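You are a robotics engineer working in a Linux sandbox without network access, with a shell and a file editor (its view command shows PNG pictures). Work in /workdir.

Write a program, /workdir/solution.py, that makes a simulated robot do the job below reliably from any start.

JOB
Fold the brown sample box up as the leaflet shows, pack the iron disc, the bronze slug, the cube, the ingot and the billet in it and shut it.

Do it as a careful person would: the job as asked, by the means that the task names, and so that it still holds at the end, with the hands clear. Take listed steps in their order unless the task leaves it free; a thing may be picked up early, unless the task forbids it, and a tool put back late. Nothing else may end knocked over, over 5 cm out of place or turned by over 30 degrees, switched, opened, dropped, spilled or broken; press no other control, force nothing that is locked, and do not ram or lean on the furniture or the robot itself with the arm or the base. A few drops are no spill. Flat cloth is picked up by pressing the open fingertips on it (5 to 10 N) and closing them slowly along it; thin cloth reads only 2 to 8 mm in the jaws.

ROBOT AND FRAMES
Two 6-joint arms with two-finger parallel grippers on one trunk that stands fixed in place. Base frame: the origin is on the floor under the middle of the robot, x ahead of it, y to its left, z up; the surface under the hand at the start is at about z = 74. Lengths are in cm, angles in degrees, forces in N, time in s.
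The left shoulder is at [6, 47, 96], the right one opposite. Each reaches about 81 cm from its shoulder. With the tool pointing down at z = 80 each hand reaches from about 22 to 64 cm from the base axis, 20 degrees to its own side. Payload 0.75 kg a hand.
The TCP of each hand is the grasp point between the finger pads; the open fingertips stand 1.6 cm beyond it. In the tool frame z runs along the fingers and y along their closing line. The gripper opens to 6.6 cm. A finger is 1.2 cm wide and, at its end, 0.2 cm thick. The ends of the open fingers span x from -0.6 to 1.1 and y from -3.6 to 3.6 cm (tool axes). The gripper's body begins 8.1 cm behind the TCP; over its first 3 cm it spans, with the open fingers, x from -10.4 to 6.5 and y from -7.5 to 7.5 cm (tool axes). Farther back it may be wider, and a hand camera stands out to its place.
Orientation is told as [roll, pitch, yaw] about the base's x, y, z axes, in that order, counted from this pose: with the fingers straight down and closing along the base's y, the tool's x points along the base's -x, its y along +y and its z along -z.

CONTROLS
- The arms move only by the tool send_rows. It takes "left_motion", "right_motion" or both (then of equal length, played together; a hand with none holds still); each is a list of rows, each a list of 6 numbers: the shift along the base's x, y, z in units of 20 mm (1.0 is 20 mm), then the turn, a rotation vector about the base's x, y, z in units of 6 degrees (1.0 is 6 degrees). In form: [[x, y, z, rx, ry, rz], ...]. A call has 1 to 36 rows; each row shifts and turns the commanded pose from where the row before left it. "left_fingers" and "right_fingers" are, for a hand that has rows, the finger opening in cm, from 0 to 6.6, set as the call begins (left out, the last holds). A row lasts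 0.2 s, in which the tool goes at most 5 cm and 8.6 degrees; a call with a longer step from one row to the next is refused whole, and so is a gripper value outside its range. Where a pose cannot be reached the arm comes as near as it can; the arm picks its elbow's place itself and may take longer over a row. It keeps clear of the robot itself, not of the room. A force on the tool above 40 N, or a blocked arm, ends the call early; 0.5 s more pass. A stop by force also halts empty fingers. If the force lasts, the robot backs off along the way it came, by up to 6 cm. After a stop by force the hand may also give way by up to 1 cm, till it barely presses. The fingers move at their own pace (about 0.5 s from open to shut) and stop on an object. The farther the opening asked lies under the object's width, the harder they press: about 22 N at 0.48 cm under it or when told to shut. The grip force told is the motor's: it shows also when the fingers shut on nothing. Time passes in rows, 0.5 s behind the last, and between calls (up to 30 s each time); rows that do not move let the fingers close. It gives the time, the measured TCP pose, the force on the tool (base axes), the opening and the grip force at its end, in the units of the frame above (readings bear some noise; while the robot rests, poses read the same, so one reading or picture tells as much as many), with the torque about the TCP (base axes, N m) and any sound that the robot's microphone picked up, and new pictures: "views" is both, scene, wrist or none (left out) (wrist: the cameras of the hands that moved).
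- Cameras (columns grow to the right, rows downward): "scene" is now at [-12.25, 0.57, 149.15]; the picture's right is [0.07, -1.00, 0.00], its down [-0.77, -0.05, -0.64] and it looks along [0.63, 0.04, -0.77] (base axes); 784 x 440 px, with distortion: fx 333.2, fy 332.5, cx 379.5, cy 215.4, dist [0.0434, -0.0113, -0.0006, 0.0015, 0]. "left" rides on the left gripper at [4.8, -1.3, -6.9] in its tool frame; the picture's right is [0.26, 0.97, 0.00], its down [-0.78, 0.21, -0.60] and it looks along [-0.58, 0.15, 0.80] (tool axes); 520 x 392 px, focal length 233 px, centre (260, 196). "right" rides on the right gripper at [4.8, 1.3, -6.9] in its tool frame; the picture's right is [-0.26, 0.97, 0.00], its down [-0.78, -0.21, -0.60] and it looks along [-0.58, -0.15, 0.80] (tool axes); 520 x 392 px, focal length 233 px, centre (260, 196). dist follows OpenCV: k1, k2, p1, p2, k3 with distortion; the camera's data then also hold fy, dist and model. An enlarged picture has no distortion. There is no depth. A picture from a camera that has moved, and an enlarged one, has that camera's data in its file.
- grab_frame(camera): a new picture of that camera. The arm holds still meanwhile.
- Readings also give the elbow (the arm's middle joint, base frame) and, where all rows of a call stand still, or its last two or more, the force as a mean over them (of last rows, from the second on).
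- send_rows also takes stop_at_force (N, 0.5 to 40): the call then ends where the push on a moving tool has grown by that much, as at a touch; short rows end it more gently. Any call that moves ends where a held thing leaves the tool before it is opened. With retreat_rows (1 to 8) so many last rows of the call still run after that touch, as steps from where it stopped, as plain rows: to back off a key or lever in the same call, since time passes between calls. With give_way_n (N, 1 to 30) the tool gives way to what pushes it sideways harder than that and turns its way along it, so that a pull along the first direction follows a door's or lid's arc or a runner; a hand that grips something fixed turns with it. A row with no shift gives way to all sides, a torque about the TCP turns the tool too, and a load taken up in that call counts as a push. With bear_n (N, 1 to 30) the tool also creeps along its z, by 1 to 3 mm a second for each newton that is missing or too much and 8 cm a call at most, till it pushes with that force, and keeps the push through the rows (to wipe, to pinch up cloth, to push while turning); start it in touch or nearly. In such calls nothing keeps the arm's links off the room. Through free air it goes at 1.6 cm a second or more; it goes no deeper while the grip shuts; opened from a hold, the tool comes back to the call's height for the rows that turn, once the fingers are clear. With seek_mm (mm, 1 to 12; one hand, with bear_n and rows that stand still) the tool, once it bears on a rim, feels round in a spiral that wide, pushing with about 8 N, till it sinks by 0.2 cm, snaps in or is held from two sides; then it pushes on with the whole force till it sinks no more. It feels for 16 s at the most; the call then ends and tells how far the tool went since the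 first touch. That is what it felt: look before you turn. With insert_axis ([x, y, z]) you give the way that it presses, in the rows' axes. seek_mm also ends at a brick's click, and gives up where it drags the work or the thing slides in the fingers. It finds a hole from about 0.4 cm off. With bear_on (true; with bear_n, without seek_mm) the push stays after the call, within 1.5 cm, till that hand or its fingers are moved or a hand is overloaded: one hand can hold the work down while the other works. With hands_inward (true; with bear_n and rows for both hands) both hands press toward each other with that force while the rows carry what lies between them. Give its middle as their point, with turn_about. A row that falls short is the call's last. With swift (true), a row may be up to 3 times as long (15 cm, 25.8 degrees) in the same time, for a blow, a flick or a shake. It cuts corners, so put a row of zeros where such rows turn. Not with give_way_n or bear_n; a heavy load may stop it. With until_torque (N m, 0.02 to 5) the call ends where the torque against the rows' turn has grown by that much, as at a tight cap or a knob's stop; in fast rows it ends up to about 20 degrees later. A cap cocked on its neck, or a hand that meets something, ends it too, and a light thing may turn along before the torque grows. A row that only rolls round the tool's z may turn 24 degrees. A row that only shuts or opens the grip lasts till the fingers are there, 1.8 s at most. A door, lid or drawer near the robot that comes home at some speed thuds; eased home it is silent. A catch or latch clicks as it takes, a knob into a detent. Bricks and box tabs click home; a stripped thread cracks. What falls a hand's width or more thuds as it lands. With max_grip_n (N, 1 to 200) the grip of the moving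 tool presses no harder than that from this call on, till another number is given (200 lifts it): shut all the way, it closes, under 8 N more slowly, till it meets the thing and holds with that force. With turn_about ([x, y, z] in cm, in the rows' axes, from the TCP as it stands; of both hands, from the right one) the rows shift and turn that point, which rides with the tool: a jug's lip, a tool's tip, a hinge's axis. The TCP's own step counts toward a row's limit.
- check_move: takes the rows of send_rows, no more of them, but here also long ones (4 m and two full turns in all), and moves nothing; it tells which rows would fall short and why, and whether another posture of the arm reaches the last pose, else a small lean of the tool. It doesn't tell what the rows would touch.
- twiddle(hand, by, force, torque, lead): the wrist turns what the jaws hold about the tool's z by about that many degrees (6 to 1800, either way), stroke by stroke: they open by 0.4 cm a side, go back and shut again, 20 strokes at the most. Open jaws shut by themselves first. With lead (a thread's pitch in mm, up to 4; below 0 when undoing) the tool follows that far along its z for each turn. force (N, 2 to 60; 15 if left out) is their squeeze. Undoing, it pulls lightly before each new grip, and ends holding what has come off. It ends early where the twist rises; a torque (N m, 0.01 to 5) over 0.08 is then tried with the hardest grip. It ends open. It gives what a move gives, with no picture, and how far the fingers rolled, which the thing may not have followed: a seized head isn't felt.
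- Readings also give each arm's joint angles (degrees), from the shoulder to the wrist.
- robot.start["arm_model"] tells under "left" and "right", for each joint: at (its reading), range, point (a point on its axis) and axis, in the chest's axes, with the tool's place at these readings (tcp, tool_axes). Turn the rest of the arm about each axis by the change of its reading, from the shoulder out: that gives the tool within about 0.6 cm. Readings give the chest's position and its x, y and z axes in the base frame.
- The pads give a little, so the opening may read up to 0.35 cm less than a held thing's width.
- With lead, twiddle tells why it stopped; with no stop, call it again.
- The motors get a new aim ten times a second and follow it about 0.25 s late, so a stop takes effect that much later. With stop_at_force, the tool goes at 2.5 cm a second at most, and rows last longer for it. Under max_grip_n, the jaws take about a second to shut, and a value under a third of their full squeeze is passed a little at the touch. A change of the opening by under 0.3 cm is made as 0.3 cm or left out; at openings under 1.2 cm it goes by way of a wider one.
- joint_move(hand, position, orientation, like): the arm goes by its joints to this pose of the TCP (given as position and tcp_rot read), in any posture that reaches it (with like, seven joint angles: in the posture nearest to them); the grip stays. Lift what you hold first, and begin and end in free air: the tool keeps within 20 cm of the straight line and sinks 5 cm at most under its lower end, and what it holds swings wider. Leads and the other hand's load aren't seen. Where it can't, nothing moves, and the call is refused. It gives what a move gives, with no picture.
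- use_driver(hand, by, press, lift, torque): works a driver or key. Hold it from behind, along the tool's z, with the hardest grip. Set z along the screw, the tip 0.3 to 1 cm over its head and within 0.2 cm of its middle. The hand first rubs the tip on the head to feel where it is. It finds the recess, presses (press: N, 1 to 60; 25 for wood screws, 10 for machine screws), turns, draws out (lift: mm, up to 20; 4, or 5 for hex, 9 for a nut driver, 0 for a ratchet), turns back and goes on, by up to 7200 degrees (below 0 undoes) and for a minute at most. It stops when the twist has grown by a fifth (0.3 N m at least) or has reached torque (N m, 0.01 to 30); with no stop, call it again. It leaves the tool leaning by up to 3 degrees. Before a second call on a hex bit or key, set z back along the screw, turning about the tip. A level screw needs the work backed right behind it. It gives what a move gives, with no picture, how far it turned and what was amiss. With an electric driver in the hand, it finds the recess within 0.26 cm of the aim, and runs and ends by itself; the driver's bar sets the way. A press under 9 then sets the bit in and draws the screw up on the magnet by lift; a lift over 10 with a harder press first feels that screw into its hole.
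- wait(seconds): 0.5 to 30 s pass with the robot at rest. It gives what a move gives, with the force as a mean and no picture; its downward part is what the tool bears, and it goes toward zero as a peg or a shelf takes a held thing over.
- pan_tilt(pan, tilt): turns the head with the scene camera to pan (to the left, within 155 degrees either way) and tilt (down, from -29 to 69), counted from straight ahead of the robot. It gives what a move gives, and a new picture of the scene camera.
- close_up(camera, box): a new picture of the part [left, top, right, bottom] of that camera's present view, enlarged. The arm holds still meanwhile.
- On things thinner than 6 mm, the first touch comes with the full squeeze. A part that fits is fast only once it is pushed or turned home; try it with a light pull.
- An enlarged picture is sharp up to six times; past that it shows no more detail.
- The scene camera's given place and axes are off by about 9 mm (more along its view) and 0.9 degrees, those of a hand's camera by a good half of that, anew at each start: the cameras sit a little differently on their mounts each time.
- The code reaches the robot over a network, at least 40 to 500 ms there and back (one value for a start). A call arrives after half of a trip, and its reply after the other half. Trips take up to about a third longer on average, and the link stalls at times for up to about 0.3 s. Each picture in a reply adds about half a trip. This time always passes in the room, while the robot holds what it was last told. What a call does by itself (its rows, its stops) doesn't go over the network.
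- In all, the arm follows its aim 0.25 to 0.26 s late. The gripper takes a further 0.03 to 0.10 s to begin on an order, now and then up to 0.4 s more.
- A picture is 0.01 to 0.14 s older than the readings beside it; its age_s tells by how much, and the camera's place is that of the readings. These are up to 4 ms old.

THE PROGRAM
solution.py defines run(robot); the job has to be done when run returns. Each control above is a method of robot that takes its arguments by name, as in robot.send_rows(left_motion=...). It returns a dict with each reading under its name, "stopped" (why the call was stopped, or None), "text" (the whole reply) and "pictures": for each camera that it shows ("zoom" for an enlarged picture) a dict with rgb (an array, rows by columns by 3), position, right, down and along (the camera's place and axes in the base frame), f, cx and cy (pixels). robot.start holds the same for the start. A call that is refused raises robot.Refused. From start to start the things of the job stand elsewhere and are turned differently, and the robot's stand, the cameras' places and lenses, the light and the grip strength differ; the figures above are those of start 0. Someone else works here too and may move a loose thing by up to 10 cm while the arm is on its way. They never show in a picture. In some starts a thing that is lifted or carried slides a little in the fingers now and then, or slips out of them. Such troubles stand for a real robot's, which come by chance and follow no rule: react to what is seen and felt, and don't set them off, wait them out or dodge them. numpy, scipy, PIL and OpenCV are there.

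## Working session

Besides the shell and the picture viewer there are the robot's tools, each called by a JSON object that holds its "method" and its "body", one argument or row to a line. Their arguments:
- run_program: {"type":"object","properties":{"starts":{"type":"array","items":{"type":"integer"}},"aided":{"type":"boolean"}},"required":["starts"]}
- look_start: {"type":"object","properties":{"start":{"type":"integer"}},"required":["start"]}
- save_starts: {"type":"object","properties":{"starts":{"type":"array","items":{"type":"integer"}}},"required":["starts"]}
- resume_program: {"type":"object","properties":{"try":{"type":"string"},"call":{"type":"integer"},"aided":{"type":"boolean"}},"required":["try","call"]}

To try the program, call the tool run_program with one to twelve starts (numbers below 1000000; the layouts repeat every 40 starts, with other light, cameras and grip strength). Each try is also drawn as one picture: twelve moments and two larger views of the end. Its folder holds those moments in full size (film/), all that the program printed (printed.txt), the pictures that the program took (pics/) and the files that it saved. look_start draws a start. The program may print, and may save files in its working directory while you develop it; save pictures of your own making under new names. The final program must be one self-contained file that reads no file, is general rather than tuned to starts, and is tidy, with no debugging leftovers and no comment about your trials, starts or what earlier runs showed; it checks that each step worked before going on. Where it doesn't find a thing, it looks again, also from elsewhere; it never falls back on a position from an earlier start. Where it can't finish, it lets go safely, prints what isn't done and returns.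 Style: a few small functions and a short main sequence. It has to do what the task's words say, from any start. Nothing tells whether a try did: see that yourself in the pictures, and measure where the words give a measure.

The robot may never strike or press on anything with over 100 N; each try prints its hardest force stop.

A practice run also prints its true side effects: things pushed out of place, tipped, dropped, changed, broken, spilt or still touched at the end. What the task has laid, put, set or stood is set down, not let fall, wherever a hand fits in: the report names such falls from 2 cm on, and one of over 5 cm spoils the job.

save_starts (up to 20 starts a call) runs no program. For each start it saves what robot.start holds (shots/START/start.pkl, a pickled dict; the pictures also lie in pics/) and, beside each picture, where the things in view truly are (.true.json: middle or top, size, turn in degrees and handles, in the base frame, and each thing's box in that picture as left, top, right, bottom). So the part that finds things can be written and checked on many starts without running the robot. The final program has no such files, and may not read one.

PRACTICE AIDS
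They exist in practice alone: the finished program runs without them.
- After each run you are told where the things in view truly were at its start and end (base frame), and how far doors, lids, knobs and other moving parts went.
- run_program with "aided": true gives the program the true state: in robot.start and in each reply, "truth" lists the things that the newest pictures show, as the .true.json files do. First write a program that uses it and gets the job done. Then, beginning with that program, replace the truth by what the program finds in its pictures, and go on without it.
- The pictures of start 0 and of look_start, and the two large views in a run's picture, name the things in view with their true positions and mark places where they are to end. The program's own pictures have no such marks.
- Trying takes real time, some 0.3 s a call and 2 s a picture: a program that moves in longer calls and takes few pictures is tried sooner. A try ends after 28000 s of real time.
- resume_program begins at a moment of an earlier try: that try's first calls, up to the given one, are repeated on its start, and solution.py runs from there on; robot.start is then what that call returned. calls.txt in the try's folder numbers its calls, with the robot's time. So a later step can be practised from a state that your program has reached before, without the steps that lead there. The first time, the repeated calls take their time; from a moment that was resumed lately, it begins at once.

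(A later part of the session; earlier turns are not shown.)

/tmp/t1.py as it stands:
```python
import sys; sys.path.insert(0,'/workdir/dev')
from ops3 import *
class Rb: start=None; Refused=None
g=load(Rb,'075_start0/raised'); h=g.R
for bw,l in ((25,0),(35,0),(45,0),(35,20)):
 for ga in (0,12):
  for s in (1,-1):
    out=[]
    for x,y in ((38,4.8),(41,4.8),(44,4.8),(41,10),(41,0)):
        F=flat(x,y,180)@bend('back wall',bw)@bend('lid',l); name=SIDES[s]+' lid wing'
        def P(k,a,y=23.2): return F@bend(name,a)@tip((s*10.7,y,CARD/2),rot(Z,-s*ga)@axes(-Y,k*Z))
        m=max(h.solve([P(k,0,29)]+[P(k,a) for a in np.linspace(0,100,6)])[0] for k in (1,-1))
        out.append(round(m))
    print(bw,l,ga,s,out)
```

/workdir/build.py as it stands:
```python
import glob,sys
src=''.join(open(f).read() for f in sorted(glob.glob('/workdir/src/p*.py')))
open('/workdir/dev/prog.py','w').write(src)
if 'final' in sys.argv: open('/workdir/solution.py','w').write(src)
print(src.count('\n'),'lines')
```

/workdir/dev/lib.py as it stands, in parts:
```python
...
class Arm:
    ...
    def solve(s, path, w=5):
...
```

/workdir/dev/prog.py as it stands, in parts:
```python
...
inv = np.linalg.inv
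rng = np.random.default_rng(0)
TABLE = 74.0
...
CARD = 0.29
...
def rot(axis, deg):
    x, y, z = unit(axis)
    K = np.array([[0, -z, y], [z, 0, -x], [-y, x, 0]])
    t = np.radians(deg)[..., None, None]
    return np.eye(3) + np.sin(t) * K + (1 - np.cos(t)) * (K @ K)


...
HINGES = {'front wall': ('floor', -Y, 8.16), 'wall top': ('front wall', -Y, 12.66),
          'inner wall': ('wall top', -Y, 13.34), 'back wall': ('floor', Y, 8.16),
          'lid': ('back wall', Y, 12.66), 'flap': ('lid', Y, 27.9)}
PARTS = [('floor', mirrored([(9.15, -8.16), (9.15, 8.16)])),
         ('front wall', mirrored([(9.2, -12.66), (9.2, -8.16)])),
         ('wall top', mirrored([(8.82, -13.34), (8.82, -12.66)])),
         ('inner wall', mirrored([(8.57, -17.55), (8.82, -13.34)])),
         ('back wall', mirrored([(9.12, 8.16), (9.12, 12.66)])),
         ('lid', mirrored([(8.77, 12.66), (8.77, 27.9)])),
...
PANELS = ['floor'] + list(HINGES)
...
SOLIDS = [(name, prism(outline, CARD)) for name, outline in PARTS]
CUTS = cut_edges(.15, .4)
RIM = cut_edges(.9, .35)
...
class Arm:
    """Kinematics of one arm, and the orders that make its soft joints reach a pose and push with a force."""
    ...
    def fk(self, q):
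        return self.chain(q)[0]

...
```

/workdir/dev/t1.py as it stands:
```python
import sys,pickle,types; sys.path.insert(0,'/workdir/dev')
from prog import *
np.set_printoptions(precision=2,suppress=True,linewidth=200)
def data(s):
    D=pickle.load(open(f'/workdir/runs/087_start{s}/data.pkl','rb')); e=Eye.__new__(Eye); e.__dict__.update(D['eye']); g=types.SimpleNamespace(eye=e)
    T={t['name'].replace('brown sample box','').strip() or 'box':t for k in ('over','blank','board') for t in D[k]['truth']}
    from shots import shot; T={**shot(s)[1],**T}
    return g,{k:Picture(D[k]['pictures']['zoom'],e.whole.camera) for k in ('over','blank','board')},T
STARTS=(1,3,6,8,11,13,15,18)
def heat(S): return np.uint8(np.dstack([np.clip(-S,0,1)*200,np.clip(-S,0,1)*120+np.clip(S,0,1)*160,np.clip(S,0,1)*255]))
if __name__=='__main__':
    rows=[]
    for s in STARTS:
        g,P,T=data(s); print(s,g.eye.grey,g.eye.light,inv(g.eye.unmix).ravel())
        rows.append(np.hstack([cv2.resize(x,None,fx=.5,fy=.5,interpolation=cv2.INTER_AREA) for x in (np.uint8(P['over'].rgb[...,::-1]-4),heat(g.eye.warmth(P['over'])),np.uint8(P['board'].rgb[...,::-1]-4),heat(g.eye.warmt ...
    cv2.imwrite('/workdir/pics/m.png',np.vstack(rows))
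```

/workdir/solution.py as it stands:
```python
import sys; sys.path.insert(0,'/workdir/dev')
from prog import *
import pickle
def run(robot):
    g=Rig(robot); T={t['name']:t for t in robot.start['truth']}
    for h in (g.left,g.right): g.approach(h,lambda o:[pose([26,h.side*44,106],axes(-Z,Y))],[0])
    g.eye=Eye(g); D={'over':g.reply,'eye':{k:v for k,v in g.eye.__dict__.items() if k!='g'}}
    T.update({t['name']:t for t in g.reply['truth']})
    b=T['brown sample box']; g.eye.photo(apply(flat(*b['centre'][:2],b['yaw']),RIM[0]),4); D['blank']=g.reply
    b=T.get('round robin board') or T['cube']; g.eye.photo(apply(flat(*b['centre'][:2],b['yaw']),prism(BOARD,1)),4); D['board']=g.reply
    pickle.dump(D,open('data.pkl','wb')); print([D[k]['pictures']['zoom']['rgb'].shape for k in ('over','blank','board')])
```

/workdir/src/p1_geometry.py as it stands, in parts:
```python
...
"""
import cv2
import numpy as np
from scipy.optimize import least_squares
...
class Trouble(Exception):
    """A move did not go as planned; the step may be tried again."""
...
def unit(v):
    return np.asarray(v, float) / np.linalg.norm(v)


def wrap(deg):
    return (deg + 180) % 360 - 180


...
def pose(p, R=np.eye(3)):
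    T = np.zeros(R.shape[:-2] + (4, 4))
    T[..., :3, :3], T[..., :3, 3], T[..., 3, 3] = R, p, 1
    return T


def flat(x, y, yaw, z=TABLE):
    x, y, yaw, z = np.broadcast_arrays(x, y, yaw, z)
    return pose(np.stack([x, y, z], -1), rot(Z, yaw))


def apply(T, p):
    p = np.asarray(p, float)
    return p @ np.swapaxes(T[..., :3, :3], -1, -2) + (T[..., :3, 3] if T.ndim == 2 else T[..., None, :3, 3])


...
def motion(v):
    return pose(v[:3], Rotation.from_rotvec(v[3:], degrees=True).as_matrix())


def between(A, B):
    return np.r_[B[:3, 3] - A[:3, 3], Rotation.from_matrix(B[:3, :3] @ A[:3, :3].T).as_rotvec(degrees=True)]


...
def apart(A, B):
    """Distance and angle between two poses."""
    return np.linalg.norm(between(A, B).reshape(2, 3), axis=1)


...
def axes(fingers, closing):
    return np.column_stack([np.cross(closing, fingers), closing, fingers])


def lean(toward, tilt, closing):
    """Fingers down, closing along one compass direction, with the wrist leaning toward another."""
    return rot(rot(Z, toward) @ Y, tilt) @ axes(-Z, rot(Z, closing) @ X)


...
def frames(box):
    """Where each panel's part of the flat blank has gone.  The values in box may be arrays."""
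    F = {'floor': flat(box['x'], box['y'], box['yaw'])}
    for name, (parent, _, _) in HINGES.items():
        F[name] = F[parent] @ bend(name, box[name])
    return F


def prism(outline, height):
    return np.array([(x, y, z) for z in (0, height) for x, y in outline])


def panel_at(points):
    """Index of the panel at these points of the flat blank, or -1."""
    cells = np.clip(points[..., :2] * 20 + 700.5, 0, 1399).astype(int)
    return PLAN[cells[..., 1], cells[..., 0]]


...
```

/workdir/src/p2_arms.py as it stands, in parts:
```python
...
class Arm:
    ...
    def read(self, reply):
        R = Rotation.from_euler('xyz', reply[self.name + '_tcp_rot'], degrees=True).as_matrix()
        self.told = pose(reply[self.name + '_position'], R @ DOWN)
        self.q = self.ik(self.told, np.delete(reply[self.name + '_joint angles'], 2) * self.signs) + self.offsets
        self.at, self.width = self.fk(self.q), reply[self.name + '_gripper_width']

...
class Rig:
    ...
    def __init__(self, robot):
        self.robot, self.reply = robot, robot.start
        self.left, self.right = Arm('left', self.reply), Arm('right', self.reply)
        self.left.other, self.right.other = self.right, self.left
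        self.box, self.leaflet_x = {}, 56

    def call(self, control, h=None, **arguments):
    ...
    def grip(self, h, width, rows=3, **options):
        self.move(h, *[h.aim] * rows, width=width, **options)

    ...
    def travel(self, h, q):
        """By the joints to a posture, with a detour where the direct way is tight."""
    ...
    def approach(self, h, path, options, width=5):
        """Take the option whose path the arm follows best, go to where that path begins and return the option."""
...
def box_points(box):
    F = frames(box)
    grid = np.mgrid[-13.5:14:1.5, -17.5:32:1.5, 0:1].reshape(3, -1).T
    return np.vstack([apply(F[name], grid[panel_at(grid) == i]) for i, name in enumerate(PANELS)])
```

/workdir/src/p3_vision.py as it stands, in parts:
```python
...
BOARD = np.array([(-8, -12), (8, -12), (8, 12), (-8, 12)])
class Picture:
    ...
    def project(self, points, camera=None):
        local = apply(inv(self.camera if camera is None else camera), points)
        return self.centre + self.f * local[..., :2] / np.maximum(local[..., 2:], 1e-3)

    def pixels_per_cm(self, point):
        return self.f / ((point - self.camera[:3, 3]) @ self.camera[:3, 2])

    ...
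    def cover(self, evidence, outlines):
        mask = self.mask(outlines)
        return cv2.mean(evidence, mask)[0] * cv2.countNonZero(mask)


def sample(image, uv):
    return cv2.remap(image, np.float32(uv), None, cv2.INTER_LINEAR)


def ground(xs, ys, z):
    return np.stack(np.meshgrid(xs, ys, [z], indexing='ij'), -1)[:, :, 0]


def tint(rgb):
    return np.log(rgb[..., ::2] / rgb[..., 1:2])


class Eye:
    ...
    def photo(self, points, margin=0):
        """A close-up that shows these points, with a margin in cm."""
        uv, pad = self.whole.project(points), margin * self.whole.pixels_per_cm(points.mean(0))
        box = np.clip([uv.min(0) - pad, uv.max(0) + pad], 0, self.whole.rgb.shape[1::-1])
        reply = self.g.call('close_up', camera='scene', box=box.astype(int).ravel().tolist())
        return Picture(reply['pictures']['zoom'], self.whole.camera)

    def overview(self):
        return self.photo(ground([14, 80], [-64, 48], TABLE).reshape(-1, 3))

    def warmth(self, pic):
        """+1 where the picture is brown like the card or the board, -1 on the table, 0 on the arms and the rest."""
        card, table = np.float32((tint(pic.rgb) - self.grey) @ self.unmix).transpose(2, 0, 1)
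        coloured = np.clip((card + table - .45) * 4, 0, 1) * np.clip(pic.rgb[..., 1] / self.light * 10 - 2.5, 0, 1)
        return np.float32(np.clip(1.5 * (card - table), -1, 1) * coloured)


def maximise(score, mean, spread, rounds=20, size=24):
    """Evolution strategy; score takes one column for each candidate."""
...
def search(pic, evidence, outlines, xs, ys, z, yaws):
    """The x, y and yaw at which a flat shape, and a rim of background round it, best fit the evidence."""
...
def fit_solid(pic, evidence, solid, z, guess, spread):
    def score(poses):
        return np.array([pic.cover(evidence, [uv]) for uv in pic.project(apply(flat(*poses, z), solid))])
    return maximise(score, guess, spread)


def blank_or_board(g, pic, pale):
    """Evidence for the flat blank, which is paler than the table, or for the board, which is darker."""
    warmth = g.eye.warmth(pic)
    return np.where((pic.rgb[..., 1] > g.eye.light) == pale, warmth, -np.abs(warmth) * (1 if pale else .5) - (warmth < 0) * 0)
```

```bash
cd /workdir/src && python3 - <<'E'
s=open('p3_vision.py').read()
s=s[:s.index('def blank_or_board')]
s=s.replace("""        coloured = np.clip((card + table - .45) * 4, 0, 1) * np.clip(pic.rgb[..., 1] / self.light * 10 - 2.5, 0, 1)
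        return np.float32(np.clip(1.5 * (card - table), -1, 1) * coloured)
""","""        coloured = np.clip((np.maximum(card, 0) + np.maximum(table, 0) - .45) * 4, 0, 1)
        lit = np.clip(pic.rgb[..., 1] / self.light * 10 - 2.5, 0, 1)
        return np.float32(np.clip(1.5 * (card - table), -1, 1) * coloured * lit)

    def over_table(self, pic):
        \"\"\"1 where the table lies behind the picture's pixels, 0 before the leaflet and other clutter.\"\"\"
        first, mask = self.table
        zoom = pic.f / first.f
        return cv2.warpAffine(mask, np.c_[zoom * np.eye(2), pic.centre - zoom * first.centre], pic.rgb.shape[1::-1])
""")
s+='''def kernel(size):
    return cv2.getStructuringElement(cv2.MORPH_ELLIPSE, (int(size) // 2 * 2 + 1,) * 2)


def shade(g, pic, pale):
    """Evidence for the flat blank, which is paler than the table, or for the board, which is darker."""
    warmth = g.eye.warmth(pic)
    return np.where((pic.rgb[..., 1] > g.eye.light) == pale, warmth, -np.abs(warmth))


def find(g, pale, outlines, z, turns):
    """Search the whole table for a flat thing."""
    pic = g.eye.overview()
    fit, where = search(pic, shade(g, pic, pale), outlines, np.arange(15, 74, .7), np.arange(-68, 50, .7), z, turns)
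    if fit < .3:
        raise Trouble('the ' + ('blank' if pale else 'board') + ' is not to be seen')
    return pic, where


def see_board(g):
    _, guess = find(g, False, [BOARD], TABLE + 1, range(0, 180, 5))
    solid = prism(BOARD, 1)
    pic = g.eye.photo(apply(flat(*guess), solid), 3)
    g.board = flat(*fit_solid(pic, shade(g, pic, False), solid, TABLE, guess, (.5, .5, 3)))
    return g.board


def survey(g):
    """Find the board, the flat blank, the free table top and the leaflet's nearest edge."""
    see_board(g)
    pic, guess = find(g, True, [np.array(outline) for _, outline in PARTS], TABLE, range(0, 360, 4))
    g.box = dict(zip(('x', 'y', 'yaw'), guess), **dict.fromkeys(HINGES, 0))
    things = pic.mask([pic.project(apply(floor(g), solid)) for _, solid in SOLIDS] + [board_outline(g, pic)])
    free = cv2.dilate(things, kernel(9)) | (g.eye.warmth(pic) < -.2)
    free = np.float32(cv2.erode(cv2.morphologyEx(free, cv2.MORPH_CLOSE, kernel(9)), kernel(3)))
    g.eye.table = pic, free
    xs = np.arange(50, 75, .5)
    blocked = (sample(free, pic.project(ground(xs, np.arange(-45, 5), TABLE))) < .5).sum(1) > 1
    g.leaflet_x = xs[blocked].min(initial=75)
    look(g)


def floor(g):
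    return flat(g.box['x'], g.box['y'], g.box['yaw'])


def board_outline(g, pic):
    return pic.project(apply(g.board, prism(BOARD * 1.04, 2.5)))


class BoxView:
    """A close-up of the box, and how well a pose and a set of fold angles explain it."""

    def __init__(self, g, pic):
        self.pic, self.scale = pic, pic.pixels_per_cm(floor(g)[:3, 3])
        warmth = g.eye.warmth(pic)
        self.outline = warmth * g.eye.over_table(pic) * (1 - pic.mask([board_outline(g, pic)]))
        closed = cv2.morphologyEx(pic.rgb[..., 0], cv2.MORPH_CLOSE, kernel(.55 * self.scale))
        on_card = cv2.morphologyEx(np.maximum(warmth, 0), cv2.MORPH_CLOSE, kernel(.55 * self.scale))
        dashes = (np.minimum(1 - pic.rgb[..., 0] / closed, .5) - .06) * cv2.dilate(on_card, kernel(.2 * self.scale))
        self.dashes = cv2.GaussianBlur(dashes, (0, 0), .07 * self.scale)

    def outlines(self, F):
        return zip(*[self.pic.project(apply(F[name], solid)) for name, solid in SOLIDS])

    def cut_faces(self, F):
        """Where the cut edges are, and how squarely each is seen, if at all."""
        points, normals, owners = CUTS
        T, eye = np.stack([F[name] for name in PANELS], 1), self.pic.camera[:3, 3]
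        P = np.einsum('cnij,nj->cni', T[:, owners, :3, :3], points) + T[:, owners, :3, 3]
        seen = np.maximum(np.einsum('cnij,nj,ci->cn', T[:, owners, :3, :3], normals, unit(eye - P[0].mean(0))[None]), 0)
        for i, back in enumerate(inv(T).swapaxes(0, 1)):
            start = apply(back, P)
            ray = apply(back, [eye]) - start
            t = (CARD / 2 - start[..., 2:]) / ray[..., 2:]
            seen[(t[..., 0] > .003) & (panel_at(start + t * ray) == i)] = 0
        return self.pic.project(P), seen

    def score(self, box):
        F = frames(dict(zip(box, np.broadcast_arrays(*box.values()))))
        uv, seen = self.cut_faces(F)
        area = np.array([self.pic.cover(self.outline, outlines) for outlines in self.outlines(F)]) / self.scale ** 2
        return area + 1.5 * (sample(self.dashes, uv) * seen).sum(1)

    def refine(self, box, spreads, **effort):
        best = maximise(lambda values: self.score({**box, **dict(zip(spreads, values))}),
                        np.array([box[k] for k in spreads]), list(spreads.values()), **effort)
        return {**box, **dict(zip(spreads, best))}

    def fit(self, box, ranges, spread):
        box = self.refine(box, dict(x=spread, y=spread, yaw=2.5 * spread), rounds=8 if ranges else 18)
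        for name in 2 * list(ranges):
            angles = np.arange(*ranges[name], 2.0)
            box[name] = angles[self.score({**box, name: angles}).argmax()]
        return self.refine(box, dict(x=.15, y=.15, yaw=.4, **dict.fromkeys(ranges, 2)), rounds=16) if ranges else box

    def misfit(self, box):
        """Square cm of table inside the box's outline and of card outside it."""
        F = {name: T[None] for name, T in frames(box).items()}
        wrong = self.outline * (1 - 2 * np.float32(self.pic.mask(next(self.outlines(F))))) > .5
        return cv2.erode(np.uint8(wrong), kernel(.25 * self.scale)).sum() / self.scale ** 2


def look(g, ranges={}):
    """Measure where the box is, and the named folds within their ranges; search wider if it has been moved."""
    for margin, spread in ((4, .7), (14, 5)):
        view = BoxView(g, g.eye.photo(box_points(g.box), margin))
        box = view.fit(g.box, ranges, spread)
        if view.misfit(box) < 8:
            break
        g.box = box
    g.box = box
    return floor(g)

'''
open('p3_vision.py','w').write(s)
E
cat > p4_calibrate.py <<'E'

# ---------------------------------------------------------------- calibration on the flat blank

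def rim_pixels(pic, camera):
    """The blank's rim as a camera (posed in the box's frame) sees it: points, pixels and outward directions."""
    points, normals = RIM[0] + Z * CARD / 2, RIM[1]
    uv = pic.project(points, camera)
    along = pic.project(points + .05 * np.cross(Z, normals), camera) - uv
    inside = (apply(inv(camera), points)[:, 2] > 5) & (uv > 4).all(1) & (uv < np.array(pic.rgb.shape[1::-1]) - 5).all(1)
    out = along[inside, ::-1] * (-1, 1)
    return points[inside], uv[inside], out / np.linalg.norm(out, axis=1, keepdims=True)


def fit_rim(pic, camera, reaches):
    """Move the camera till the rim lies on the picture's edges; gives the hits, the camera and its covariance."""
    dark = np.uint8(pic.rgb.max(2) < .3 * np.percentile(pic.rgb[..., 1], 90))
    hidden = np.float32(cv2.dilate(cv2.morphologyEx(dark, cv2.MORPH_OPEN, kernel(7)), kernel(9)))
    for reach in reaches:
        points, uv, out = rim_pixels(pic, camera)
        if len(points) < 40:
            return 0, camera, None
        offsets = np.arange(-reach, reach + .1, .5)
        lines = uv[:, None] + offsets[:, None] * out[:, None]
        red = sample(pic.rgb[..., 0], lines)
        drop = np.maximum(red[:, :-2] - red[:, 2:], 0) * (sample(hidden, lines)[:, 1:-1] < .1)
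        peak = np.maximum(drop - .6 * drop.max(1, keepdims=True), 0) * (abs(np.arange(drop.shape[1]) - drop.argmax(1)[:, None]) < 4)
        edge = uv + out * (peak @ offsets[1:-1] / (peak.sum(1) + 1e-9))[:, None]
        found = drop.max(1) > 6

        def errors(v):
            return np.r_[((pic.project(points, camera @ motion(v)) - edge) * out).sum(1)[found], .1 * v]
        fit = least_squares(errors, np.zeros(6), loss='soft_l1' if reach > 8 else 'cauchy', f_scale=reach / 6, max_nfev=12)
        camera = camera @ motion(fit.x)
    return (abs(fit.fun) < .7).sum(), camera, inv(fit.jac.T @ fit.jac + 1e-3 * np.eye(6))


def viewpoints(g, h, n):
    """Postures, as unlike each other as can be, from which the hand's camera sees much of the blank."""
    pic = Picture(g.robot.start['pictures'][h.name])
    mount, Q = h.mount(g.robot.start), []
    for _ in range(4000):
        x, y, z, toward, tilt, closing = rng.uniform([32, -12, 86, 0, 0, 0], [50, 35, 100, 360, 45, 360])
        T = pose([x, y * h.side, z], lean(toward, tilt, closing))
        points, uv, _ = rim_pixels(pic, inv(floor(g)) @ T @ mount)
        clear = (uv[:, 1] < 110) | (abs(uv[:, 0] - 260) < 70)
        if (1 / np.linalg.norm(apply(floor(g), points[clear]) - T[:3, 3], axis=1)).sum() > 6.5:
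            margin, q = g.margin(h, [T], 6.6)
            Q += [q] * (margin > 12 and q[4] > 0)
        if len(Q) == 60:
            break
    chosen = [h.q]
    for _ in range(n if Q else 0):
        chosen.append(max(Q, key=lambda q: np.linalg.norm((q - np.array(chosen)) * (1, 2, 1, 1, 1, .4), axis=1).min()))
    return sorted(chosen[1:], key=lambda q: q[5])


def hand_views(g, h, n):
    """Joint readings, each with the true pose of the hand's camera as the blank shows it."""
    views, B = [], floor(g)
    g.grip(h, 6.6, rows=1)
    for q in viewpoints(g, h, n):
        g.travel(h, q)
        pic = Picture(g.call('grab_frame', camera=h.name)['pictures'][h.name])
        guess = inv(B) @ h.at @ inv(h.told) @ pic.camera
        tries = [fit_rim(pic, guess @ motion([0, 0, 0, *turn, 0]), (24, 12, 6, 3, 3))
                 for turn in ((0, 0), (4, 0), (-4, 0), (0, 4), (0, -4))]
        hits, camera, covariance = max(tries, key=lambda t: t[0])
        if hits > 80:
            views.append((h, h.q - h.offsets, inv(h.told) @ pic.camera, B @ camera, covariance))
    park(g, h)
    return views if (apart(B, look(g)) < (.2, .5)).all() else []


def calibrate(g):
    """Find the errors of the scene camera's pose, of the joints' zeros and of the hand cameras' mounts."""
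    B = floor(g)
    pic = g.eye.photo(box_points(g.box), 3)
    g.eye.whole.camera = B @ fit_rim(pic, inv(B) @ pic.camera, (10, 5, 3, 3))[1]
    arms, views = (g.right, g.left), []
    for h in 3 * arms:
        if sum(view[0] is h for view in views) < 6:
            views += hand_views(g, h, 7)

    def errors(v):
        found = [v / np.r_[2, 2, 2, 2 * ([2.5] * 6 + [.4] * 3 + [.5] * 3)]]
        for h, q, mount, camera, covariance in views:
            offsets, slip = v[3:].reshape(2, 2, 6)[arms.index(h)]
            miss = between(np.eye(4), inv(flat(*v[:3], 0) @ camera) @ h.fk(q + offsets) @ mount @ motion(slip))
            found.append(np.linalg.solve(np.linalg.cholesky(covariance + np.diag([.05] * 3 + [.1] * 3) ** 2), miss))
        return np.concatenate(found)
    fit = least_squares(errors, np.zeros(27), loss='soft_l1', f_scale=2)
    for h, offsets in zip(arms, fit.x[3:].reshape(2, 12)[:, :6]):
        h.offsets, h.q, h.q_aim = offsets, h.q + offsets - h.offsets, h.q_aim + offsets - h.offsets
        h.at, h.aim = h.fk(h.q), h.fk(h.q_aim)
    g.eye.whole.camera = flat(*fit.x[:3], 0) @ g.eye.whole.camera
    survey(g)
    return fit, views


def park(g, h):
    g.approach(h, lambda _: [pose([26, 44 * h.side, 106], axes(-Z, Y))], [None])

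E
python3 - <<'E'
s=open('/workdir/src/p4_calibrate.py').read()
s=s.replace("mount, Q = h.mount(g.robot.start), []","mount, Q = inv(Arm(h.name, g.robot.start).told) @ pic.camera, []")
open('/workdir/src/p4_calibrate.py','w').write(s)
E
cd /workdir && python3 build.py && cat > dev/t3.py <<'E'
from t1 import *
import time
for s in STARTS:
    g,P,T=data(s); t=time.time(); g.eye.overview=lambda:P['over']; seq=iter([P['board'],P['blank'],P['blank']]); g.eye.photo=lambda *a:next(seq)
    survey(g); B=floor(g); b=T['box']; c=T['round robin board']
    v=BoxView(g,P['blank'])
    hits,cam,cov=fit_rim(P['blank'],inv(flat(*b['centre'][:2],b['yaw']))@P['blank'].camera,(24,10,5,3,3)); cam=flat(*b['centre'][:2],b['yaw'])@cam
    print(s,np.array([g.box[k] for k in ('x','y','yaw')]),b['centre'][:2],b['yaw'],'board',g.board[:2,3],c['centre'][:2],'leaf',g.leaflet_x,'misfit %.1f'%v.misfit(g.box),hits,between(P['blank'].camera,cam),np.sqrt(np.diag(cov)),'%.1fs'%(time.time()-t))
    for p in P.values(): p.camera=cam
    seq=iter([P['board'],P['blank'],P['blank']]); survey(g); print('    ',between(flat(*b['centre'][:2],b['yaw']),floor(g))[[0,1,5]],g.board[:2,3]-c['centre'][:2],wrap(2*(np.degrees(np.arctan2(g.board[1,0],g.board[0,0]))-c['yaw']))/2)
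E
cd dev && python3 t3.py
```

```text
700 linesTraceback (most recent call last):
  File "/workdir/dev/t3.py", line 5, in <module>
    survey(g); B=floor(g); b=T['box']; c=T['round robin board']
    ~~~~~~^^^
  File "/workdir/dev/prog.py", line 524, in survey
    look(g)
    ~~~~^^^
  File "/workdir/dev/prog.py", line 592, in look
    box = view.fit(g.box, ranges, spread)
  File "/workdir/dev/prog.py", line 575, in fit
    box = self.refine(box, dict(x=spread, y=spread, yaw=2.5 * spread), rounds=8 if ranges else 18)
  File "/workdir/dev/prog.py", line 570, in refine
    best = maximise(lambda values: self.score({**box, **dict(zip(spreads, values))}),
                    np.array([box[k] for k in spreads]), list(spreads.values()), **effort)
  File "/workdir/dev/prog.py", line 458, in maximise
    best = steps[np.argsort(-score((mean + steps).T))[:size // 4]]
                             ~~~~~^^^^^^^^^^^^^^^^^^
  File "/workdir/dev/prog.py", line 570, in <lambda>
    best = maximise(lambda values: self.score({**box, **dict(zip(spreads, values))}),
                                   ~~~~~~~~~~^^^^^^^^^^^^^^^^^^^^^^^^^^^^^^^^^^^^^^^
  File "/workdir/dev/prog.py", line 565, in score
    uv, seen = self.cut_faces(F)
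               ~~~~~~~~~~~~~~^^^
  File "/workdir/dev/prog.py", line 554, in cut_faces
    P = np.einsum('cnij,nj->cni', T[:, owners, :3, :3], points) + T[:, owners, :3, 3]
        ~~~~~~~~~~~~~~~~~~~~~~~~~~~~~~~~~~~~~~~~~~~~~~~~~~~~~~~~^~~~~~~~~~~~~~~~~~~~~
ValueError: operands could not be broadcast together with shapes (24,477,3) (477,24,3) 
```

```bash
cd /workdir && python3 - <<'E'
s=open('/workdir/src/p3_vision.py').read()
a=s.index("        P = np.einsum('cnij"); b=s.index("        for i, back in")
s=s[:a]+"""        owner = T[:, owners]
        P = (owner[..., :3, :3] @ points[..., None])[..., 0] + owner[..., :3, 3]
        seen = np.maximum((owner[..., :3, :3] @ normals[..., None])[..., 0] @ unit(eye - P[0].mean(0)), 0)
"""+s[b:]
open('/workdir/src/p3_vision.py','w').write(s)
E
python3 build.py; cd dev && python3 t3.py
```

```text
701 lines
1 [ 33.88 -29.49 172.69] [33.0, -28.0] 172.0 board [38.3   8.57] [37.9, 9.2] leaf 58.5 misfit 18.0 283 [-0.04 -0.45 -1.37  0.79 -0.22 -0.01] [0.14 0.16 0.11 0.09 0.1  0.03] 1.0s
     [-0.04  0.03 -0.04] [-0.03 -0.15] 0.4737033915554889
3 [ 31.83 -14.83 213.14] [32.6, -16.5] -147.0 board [31.71 19.83] [32.6, 18.7] leaf 55.0 misfit 2.0 338 [-0.53 -1.24  0.16 -0.07 -0.59 -0.1 ] [0.15 0.2  0.08 0.12 0.09 0.04] 0.6s
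     [-0.08  0.04 -0.09] [-0.19 -0.16] 0.7573020200410383
6 [ 44.84 -25.61 130.04] [45.3, -25.9] 130.0 board [49.74  5.38] [50.2, 5.3] leaf 66.0 misfit 0.0 355 [-0.25 -0.64 -0.54  0.05 -0.47  0.26] [0.17 0.17 0.07 0.09 0.1  0.04] 0.6s
     [-0.06  0.01  0.02] [-0.18 -0.25] 0.23191378007027197
8 [ 37.15 -32.99  15.53] [37.6, -32.4] 17.0 board [44.67 14.89] [44.1, 14.7] leaf 58.0 misfit 24.5 351 [ 0.6  -0.65 -2.67  0.08 -0.63  0.47] [0.12 0.13 0.08 0.08 0.08 0.03] 0.9s
     [-0.06  0.01  0.02] [ 0.36 -0.32] 0.265772372507854
11 [ 41.72 -24.15 187.28] [42.5, -23.0] -173.0 board [51.71 10.23] [52.5, 10.6] leaf 67.5 misfit 25.5 416 [ 1.37 -0.94 -1.24  0.9  -0.15  0.2 ] [0.1  0.1  0.07 0.06 0.06 0.02] 1.0s
     [-0.04  0.02 -0.01] [ 0.04 -0.08] -0.06161430001506574
13 [ 37.26 -31.79 155.26] [35.9, -29.3] 154.0 board [47.28  0.85] [45.7, 2.9] leaf 66.5 misfit 14.6 312 [ 0.21  0.59 -0.62  0.79  0.55  0.24] [0.22 0.12 0.15 0.07 0.15 0.04] 0.9s
     [-0.04  0.03 -0.05] [ 0.23 -0.2 ] -0.12771968178742554
15 [ 53.12 -27.98 158.49] [53.7, -26.9] 159.0 board [43.91  2.72] [44.2, 3.7] leaf 71.5 misfit 0.0 420 [ 0.15 -0.14 -0.41  0.21 -0.2   0.71] [0.13 0.08 0.07 0.04 0.08 0.03] 0.6s
     [-0.04  0.01 -0.02] [-0.07 -0.18] 0.24376523003243733
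18 [ 36.35 -23.24 160.62] [35.9, -24.2] 161.0 board [41.93  8.96] [41.0, 8.4] leaf 56.5 misfit 0.4 323 [-0.58 -0.53  0.42 -0.24  0.13  0.06] [0.19 0.11 0.1  0.07 0.12 0.03] 0.6s
     [-0.04  0.02 -0.05] [ 0.32 -0.23] 0.06870116539344906
```

```bash
cd /workdir/dev && cat > t4.py <<'E'
from t1 import *
def prepared(s):
    g,P,T=data(s); b=T['box']; B=flat(*b['centre'][:2],b['yaw']); g.eye.overview=lambda:P['over']
    cam=B@fit_rim(P['blank'],inv(B)@P['blank'].camera,(24,10,5,3,3))[1]
    for p in P.values(): p.camera=cam
    seq=iter([P['board'],P['blank'],P['blank']]); g.eye.photo=lambda *a:next(seq); survey(g); g.eye.photo=lambda *a:P['board']
    return g,P,T
NAMES=('iron disc','bronze slug','cube','ingot','billet')
if __name__=='__main__':
  for s in STARTS:
    g,P,T=prepared(s); q=P['board']; out=[]
    G=ground(np.linspace(-1,1,15),np.linspace(-1,1,15),0); col=lambda pts:np.median(sample(q.rgb,q.project(pts)).reshape(-1,3),0)
    bd=col(apply(g.board,(G*[.6,9,0]+Z).reshape(-1,3))[None])
    for n in NAMES:
        t=T[n]; c=col((G*[t['size'][0]*.35,t['size'][1]*.35,0])@rot(Z,t['yaw']).T+[*t['centre'][:2],75+t['size'][2]]); out+=[*(tint(c)-g.eye.grey),np.log(c[1]/g.eye.light)]
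    print(s,np.array(out),np.r_[tint(bd)-g.eye.grey,np.log(bd[1]/g.eye.light)])
E
python3 t4.py
```

```text
1 [-0.02 -0.04  0.03  0.08 -0.8   0.04  0.13 -0.19 -0.66 -0.01 -0.08  0.13  0.52 -0.59 -0.46] [ 0.11 -0.21 -0.17]
3 [-0.02 -0.01  0.07  0.24 -0.9   0.07  0.14 -0.18 -0.7   0.03 -0.09  0.26  0.69 -0.6  -0.49] [ 0.15 -0.23 -0.25]
6 [-0.02 -0.01  0.14  0.18 -0.92  0.16  0.12 -0.19 -0.49  0.02 -0.09  0.32  0.6  -0.54 -0.31] [ 0.14 -0.23 -0.19]
8 [-0.   -0.07  0.1   0.23 -0.89  0.05  0.12 -0.18 -0.65  0.07 -0.14  0.22  0.68 -0.58 -0.48] [ 0.14 -0.22 -0.22]
11 [-0.02 -0.06  0.12  0.25 -0.92  0.09  0.11 -0.17 -0.63  0.05 -0.17  0.3   0.66 -0.51 -0.4 ] [ 0.14 -0.23 -0.19]
13 [-0.02 -0.03  0.07  0.1  -0.83  0.12  0.12 -0.17 -0.56  0.   -0.09  0.21  0.54 -0.58 -0.39] [ 0.13 -0.22 -0.19]
15 [-0.02  0.01  0.13  0.22 -0.94  0.19  0.12 -0.17 -0.52  0.02 -0.05  0.39  0.64 -0.54 -0.29] [ 0.15 -0.23 -0.22]
18 [-0.   -0.04  0.03  0.1  -0.8   0.05  0.12 -0.18 -0.6   0.02 -0.07  0.13  0.44 -0.54 -0.33] [ 0.12 -0.21 -0.18]
```

```bash
cd /workdir && cat >> src/p3_vision.py <<'E'

# name: length, width, height, whether it is round, colour (two tints and the brightness), place in the box
SAMPLES = {'iron disc': (4.2, 4.2, 1.8, True, (-.02, -.03, .08), (-3.4, 2.9)),
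           'bronze slug': (3.2, 3.2, 1.8, True, (.18, -.88, .1), (3.6, 2.9)),
           'cube': (2.2, 2.2, 2.1, False, (.12, -.18, -.85), (0, -2.7)),
           'ingot': (5, 2.8, 1.8, False, (.02, -.1, .25), (-4.6, -2.7)),
           'billet': (4.2, 1.8, 1.8, False, (.6, -.56, -.4), (4.4, -2.7))}


def top_rim(name):
    """Points round the top of a sample whose length lies along x, and the direction of the rim at each."""
    length, width, height, is_round = SAMPLES[name][:4]
    if is_round:
        angles = np.arange(0, 360, 3)
        return rot(Z, angles) @ X * length / 2 + height * Z, angles
    sides = [(rot(Z, a) @ (d / 2, t, 0) + height * Z, a) for a, d, l in zip(range(0, 360, 90), 2 * (length, width), 2 * (width, length))
             for t in np.arange(.15 - l / 2, l / 2 - .1, .1)]
    return map(np.array, zip(*sides))


def match_sample(g, pic, name, xs, ys):
    """The best fit of a sample's top face, by its edges and its colour: how good it is, where, and how turned."""
    length, width, height, is_round, colour, _ = SAMPLES[name]
    uv = pic.project(ground(xs, ys, TABLE + 1 + height))
    view = cv2.GaussianBlur(sample(pic.rgb, uv), (0, 0), .7) + 1
    slope = cv2.Sobel(np.log(view), -1, 0, 1) + 1j * cv2.Sobel(np.log(view), -1, 1, 0)
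    edges = (slope ** 2).sum(2) / ((abs(slope) ** 2).sum(2) + .25)
    miss = (np.dstack([tint(view) - g.eye.grey, np.log(view[..., 1] / g.eye.light)]) - colour) / (.14, .2, .4)
    alike = cv2.blur(np.exp(-.5 * (miss ** 2).sum(2)), (int(width * 7),) * 2) * sample(g.eye.over_table(pic), uv)
    points, angles = top_rim(name)
    best = -np.inf,
    for yaw in [0] if is_round else range(0, 90 if length == width else 180, 4):
        rim = np.zeros((65, 65), complex)
        np.add.at(rim, tuple(np.int32(apply(flat(0, 0, yaw), points)[:, :2].T * 10 + 32.5)), np.exp(2j * np.radians(angles + yaw)))
        fits = sum(cv2.filter2D(np.float32(part(edges)), -1, np.float32(part(rim))) for part in (np.real, np.imag))
        fits *= np.sqrt(alike) / len(points)
        i, j = np.unravel_index(fits.argmax(), fits.shape)
        best = max(best, (fits[i, j], xs[i], ys[j], yaw))
    return best


def see_sample(g, name):
    """A sample's pose, at its foot.  Looks where it was last, then at the board and the box, then all round."""
    areas = [apply(g.samples[name], top_rim(name).__iter__().__next__())] * (name in g.samples)
    return areas

E
python3 - <<'E'
s=open('/workdir/src/p3_vision.py').read()
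s=s[:s.index('def see_sample')]
s=s.replace("    return map(np.array, zip(*sides))","    return tuple(map(np.array, zip(*sides)))")
s+='''def within(T, point, half):
    return (abs(apply(inv(T), point)[:2]) < half).all()


def see_sample(g, name):
    """The pose of a sample's foot.  Looks where it was last, then over the board, then farther round."""
    board, box = apply(g.board, prism(BOARD, 1)), apply(floor(g), prism(BOARD * (1.1, .7), 3))
    areas = [(board, 2), (box, 2), (board, 13), (box, 13)]
    if name in g.samples:
        areas.insert(0, (apply(g.samples[name], top_rim(name)[0]), 4))
    for points, margin in areas:
        pic = g.eye.photo(points, margin + 2)
        xs, ys = (np.arange(v.min() - margin, v.max() + margin, .1) for v in points.T[:2])
        fit, x, y, yaw = match_sample(g, pic, name, xs, ys)
        if fit > .4:
            top = np.array([x, y, TABLE + 1 + SAMPLES[name][2]])
            ray = (top - pic.camera[:3, 3]) / (pic.camera[2, 3] - top[2])
            drop = 0 if within(g.board, top, BOARD[2]) else 1 - CARD * within(floor(g), top + ray, (9, 8))
            g.samples[name] = flat(*(top + drop * ray)[:2], yaw, TABLE + 1 - drop)
            return g.samples[name]
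    raise Trouble(f'the {name} is not to be seen')

'''
open('/workdir/src/p3_vision.py','w').write(s)
s=open('/workdir/src/p2_arms.py').read()
s=s.replace("self.box, self.leaflet_x = {}, 56","self.box, self.samples, self.leaflet_x = {}, {}, 55\n        self.eye = self.board = None")
open('/workdir/src/p2_arms.py','w').write(s)
E
python3 build.py; cd dev; cat > t5.py <<'E'
from t4 import *
import time,prog
for s in STARTS:
    g,P,T=prepared(s); g.samples={}; o=[]; t0=time.time()
    for n in NAMES:
        pts=apply(g.board,prism(BOARD,1)); xs,ys=(np.arange(v.min()-6,v.max()+6,.1) for v in pts.T[:2])
        f,x,y,yaw=match_sample(g,P['board'],n,xs,ys); t=T[n]
        q=Picture.__new__(Picture); q.__dict__.update(P['board'].__dict__); m=q.mask([q.project(apply(flat(*t['centre'][:2],0,75),prism(BOARD*[.36,.24],2.2)))]); q.rgb=q.rgb.copy(); q.rgb[m>0]=np.median(q.rgb[cv2.dilate(m,kernel(9))>m],0); 
        f2=match_sample(g,q,n,xs,ys)[0]
        o.append('%.2f/%.2f (%.1f %.1f %d)'%(f,f2,x-t['centre'][0],y-t['centre'][1],0 if n in NAMES[:2] else (yaw-t['yaw']+45)%90-45))
    print(s,*o,'%.1f'%(time.time()-t0))
E
python3 t5.py
```

```text
765 lines
1 0.55/0.35 (-0.2 -0.5 0) 0.66/0.02 (-0.1 -0.2 0) 0.60/0.48 (-0.1 -0.3 0) 0.55/0.42 (0.1 -0.3 1) 0.58/0.02 (-0.2 -0.3 2) 3.8
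3 0.57/0.32 (-0.2 -0.0 0) 0.83/0.02 (-0.1 -0.1 0) 0.54/0.39 (-0.2 -0.2 1) 0.62/0.34 (-0.1 -0.0 2) 0.70/0.02 (-0.1 -0.3 -1) 3.9
6 0.54/0.28 (-0.4 -0.5 0) 0.85/0.02 (-0.4 -0.3 0) 0.55/0.39 (-0.3 -0.2 1) 0.57/0.42 (-0.2 -0.3 0) 0.71/0.02 (-1.6 -0.2 -3) 3.6
8 0.46/0.24 (0.3 -0.5 0) 0.83/0.02 (0.3 -0.3 0) 0.58/0.30 (0.2 -0.2 -1) 0.54/0.31 (0.2 -0.6 0) 0.72/0.03 (0.2 -0.3 1) 3.7
11 0.51/0.28 (-0.0 0.1 0) 0.81/0.04 (-0.0 -0.2 0) 0.60/0.41 (-0.1 -0.0 -1) 0.52/0.40 (0.1 -0.1 0) 0.66/0.03 (-0.3 -0.1 -3) 3.4
13 0.54/0.36 (0.1 -0.5 0) 0.71/0.02 (-0.0 -0.3 0) 0.56/0.42 (0.1 -0.2 -2) 0.54/0.47 (0.3 -0.3 -1) 0.61/0.02 (0.1 -0.2 0) 3.6
15 0.51/0.32 (0.0 -0.1 0) 0.84/0.02 (-0.2 -0.2 0) 0.50/0.44 (-0.2 -0.1 -1) 0.56/0.39 (0.0 -0.0 0) 0.65/0.02 (-0.3 -0.1 1) 3.3
18 0.53/0.27 (-0.0 -0.0 0) 0.70/0.03 (0.1 -0.1 0) 0.58/0.41 (0.1 -0.2 0) 0.57/0.37 (-0.1 0.1 1) 0.46/0.02 (-0.0 -0.3 2) 3.5
```

```bash
cd /workdir/dev; cat > t6.py <<'E'
from t4 import *
rows=[]
for s in (6,1,11):
    g,P,T=prepared(s); pic=P['board']; r1=[];r2=[]
    for n in NAMES:
        t=T[n]; xs,ys=(np.arange(v-4.5,v+4.5,.1)[:90] for v in t['centre'][:2]); f,x,y,yaw=match_sample(g,pic,n,xs,ys)
        view=cv2.GaussianBlur(sample(pic.rgb,pic.project(ground(xs,ys,75+t['size'][2]))),(0,0),.7)+1
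        slope = cv2.Sobel(np.log(view), -1, 0, 1) + 1j * cv2.Sobel(np.log(view), -1, 1, 0); e=abs((slope ** 2).sum(2) / ((abs(slope) ** 2).sum(2) + .25))
        im=cv2.resize(np.uint8(np.clip(view*170/g.eye.light,0,255))[...,::-1],None,fx=3,fy=3); e=cv2.resize(np.uint8(np.dstack([e]*3)*255),None,fx=3,fy=3)
        for p in apply(flat(x,y,yaw),top_rim(n)[0])[::4]: cv2.circle(e,(int((p[1]-ys[0])*30+1.5),int((p[0]-xs[0])*30+1.5)),1,(0,0,255),-1)
        r1.append(im[::-1,::-1]); r2.append(e[::-1,::-1])
    rows+=[np.hstack(r1),np.hstack(r2)]
cv2.imwrite('/workdir/pics/m.png',cv2.resize(np.vstack(rows),None,fx=.75,fy=.75))
E
python3 t6.py
```

```text
(no output)
```

View /workdir/pics/m.png

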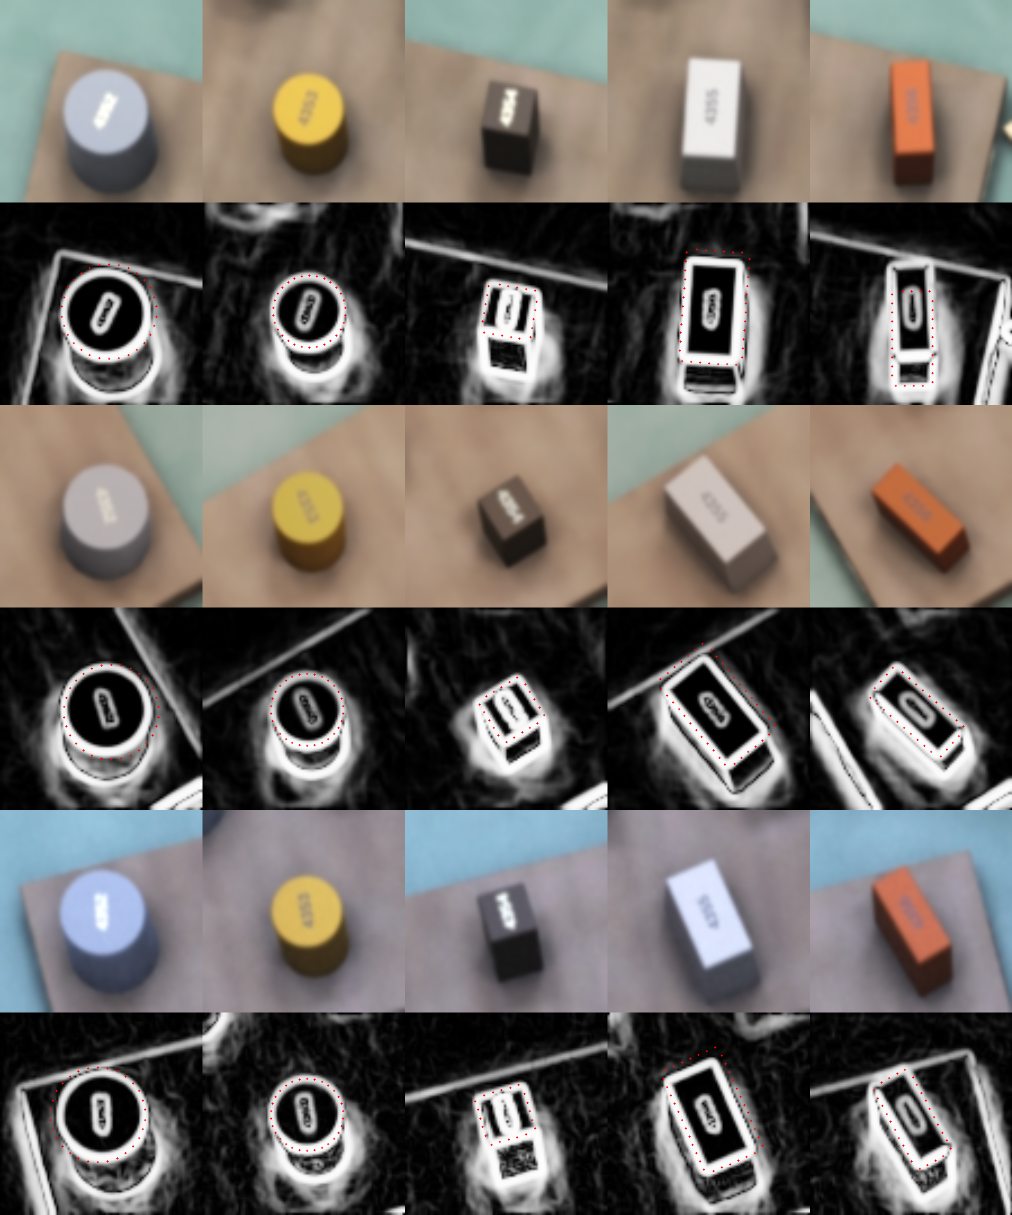

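```bash
cd /workdir && python3 - <<'E'
s=open('/workdir/src/p3_vision.py').read()
a=s.index('# name: length'); b=s.index('def within')
s=s[:a]+'''# The top's length and width, the height, whether round, the top's colour (two tints, brightness), the place in the box.
Sample = namedtuple('Sample', 'length width height round colour place')
SAMPLES = {'iron disc': Sample(3.8, 3.8, 1.8, True, (-.02, -.03, .08), (-3.4, 2.9)),
           'bronze slug': Sample(3.2, 3.2, 1.8, True, (.18, -.88, .1), (3.6, 2.9)),
           'cube': Sample(2.2, 2.2, 2.1, False, (.12, -.18, -.7), (0, -2.7)),
           'ingot': Sample(4.5, 2.35, 1.8, False, (.02, -.1, .25), (-4.6, -2.7)),
           'billet': Sample(4.2, 1.8, 1.8, False, (.62, -.6, -.38), (4.4, -2.7))}


def top_rim(name, inset=0):
    """Points round the top of a sample whose length lies along x, and the way the rim faces at each."""
    kind = SAMPLES[name]
    half = np.array([kind.length, kind.width]) / 2 - inset
    if kind.round:
        rim = [(a, half[0], 0) for a in range(0, 360, 3)]
    else:
        rim = [(90 * i, half[i % 2], t) for i in range(4) for t in np.arange(.15 - half[1 - i % 2], half[1 - i % 2] - .1, .1)]
    return np.array([rot(Z, a) @ (d, t, kind.height) for a, d, t in rim]), np.array(rim)[:, 0]


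def mean_round(image, points, yaw, weights=1):
    """At each pixel of a view with 10 pixels to the cm, the weighted mean over the points turned by yaw."""
    ring = np.zeros((61, 61), np.float32)
    np.add.at(ring, tuple(np.int32((points @ rot(Z, yaw).T)[:, :2].T * 10 + 30.5)), weights)
    return cv2.filter2D(np.float32(image), -1, ring / len(points))


def match_sample(g, pic, name, xs, ys):
    """The best fit of a sample's top, by its edges and its colour: how good it is, where, and how turned."""
    kind = SAMPLES[name]
    uv = pic.project(ground(xs, ys, TABLE + 1 + kind.height))
    view = cv2.GaussianBlur(sample(pic.rgb, uv), (0, 0), .6) + 1
    detail = np.log(view) - cv2.GaussianBlur(np.log(view), (0, 0), 4)
    slope = cv2.Sobel(detail, -1, 0, 1) + 1j * cv2.Sobel(detail, -1, 1, 0)
    edges = (slope ** 2).sum(2) / ((abs(slope) ** 2).sum(2) + .3)
    miss = (np.dstack([tint(view) - g.eye.grey, np.log(view[..., 1] / g.eye.light)]) - kind.colour) / (.15, .2, .3)
    alike = np.exp(-.5 * (miss ** 2).sum(2)) * sample(g.eye.over_table(pic), uv)
    (rim, facing), (inner, _) = top_rim(name), top_rim(name, .3)
    best = -np.inf,
    for yaw in [0] if kind.round else range(0, 90 if kind.length == kind.width else 180, 5):
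        way = np.exp(2j * np.radians(facing + yaw))
        fits = mean_round(edges.real, rim, yaw, way.real) + mean_round(edges.imag, rim, yaw, way.imag)
        fits *= mean_round(alike, inner, yaw)
        i, j = np.unravel_index(fits.argmax(), fits.shape)
        best = max(best, (fits[i, j], xs[i], ys[j], yaw))
    return best


'''+s[b:]
s=s.replace("SAMPLES[name][2]","SAMPLES[name].height")
open('/workdir/src/p3_vision.py','w').write(s)
s=open('/workdir/src/p1_geometry.py').read()
s=s.replace("import cv2\n","from collections import namedtuple\n\nimport cv2\n",1)
open('/workdir/src/p1_geometry.py','w').write(s)
E
python3 build.py; cd dev; python3 - <<'E'
s=open('t5.py').read()
a=s.index("        q=Picture.__new__"); b=s.index("        o.append")
s=s[:a]+"""        q=Picture.__new__(Picture); q.__dict__.update(P['board'].__dict__); m=q.mask([q.project(apply(flat(*t['centre'][:2],t['yaw'],75),prism(BOARD/BOARD[2]*(np.array(t['size'][:2])/2+.6),2.2)))]); q.rgb=cv2.inpaint(np.uint8(q.rgb),m,3,0).astype(np.float32)
        f2=match_sample(g,q,n,xs,ys)[0]
"""+s[b:]
open('t5.py','w').write(s)
E
python3 t5.py
```

```text
775 lines
1 0.88/0.19 (-0.1 -0.2 0) 0.57/0.00 (-0.2 -0.2 0) 0.73/0.26 (-0.2 -0.2 3) 0.82/0.38 (-0.2 -0.3 1) 0.63/0.00 (-0.2 -0.3 -1) 4.3
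3 0.90/0.16 (-0.1 -0.2 0) 0.79/0.00 (-0.1 -0.1 0) 0.63/0.22 (-0.2 -0.2 2) 0.94/0.26 (-0.2 -0.2 0) 0.67/0.00 (-0.1 -0.2 3) 4.4
6 0.89/0.15 (-0.5 -0.3 0) 0.85/0.00 (-0.4 -0.3 0) 0.60/0.26 (-0.4 -0.2 1) 0.89/0.32 (-0.4 -0.2 -1) 0.76/0.00 (-0.3 -0.1 2) 4.2
8 0.84/0.12 (0.2 -0.3 0) 0.80/0.00 (0.2 -0.3 0) 0.66/0.20 (0.2 -0.2 -1) 0.84/0.15 (0.3 -0.4 2) 0.72/0.00 (0.2 -0.3 0) 4.3
11 0.89/0.13 (-0.1 -0.1 0) 0.77/0.00 (-0.1 -0.2 0) 0.66/0.28 (-0.1 -0.0 -2) 0.84/0.22 (-0.2 -0.1 1) 0.71/0.00 (-0.2 -0.0 -1) 4.2
13 0.90/0.25 (0.1 -0.2 0) 0.68/0.00 (-0.0 -0.3 0) 0.64/0.23 (-0.0 -0.2 1) 0.89/0.40 (0.1 -0.3 -1) 0.67/0.00 (0.1 -0.2 2) 4.4
15 0.89/0.14 (-0.3 -0.3 0) 0.80/0.00 (-0.2 -0.2 0) 0.55/0.24 (-0.2 -0.2 1) 0.83/0.27 (-0.2 -0.2 -1) 0.71/0.00 (-0.3 -0.1 2) 4.1
18 0.89/0.17 (0.2 -0.2 0) 0.64/0.00 (-0.0 -0.1 0) 0.68/0.21 (0.1 -0.2 -3) 0.77/0.30 (-0.0 -0.2 0) 0.36/0.00 (-0.0 -0.3 -2) 2.4
```

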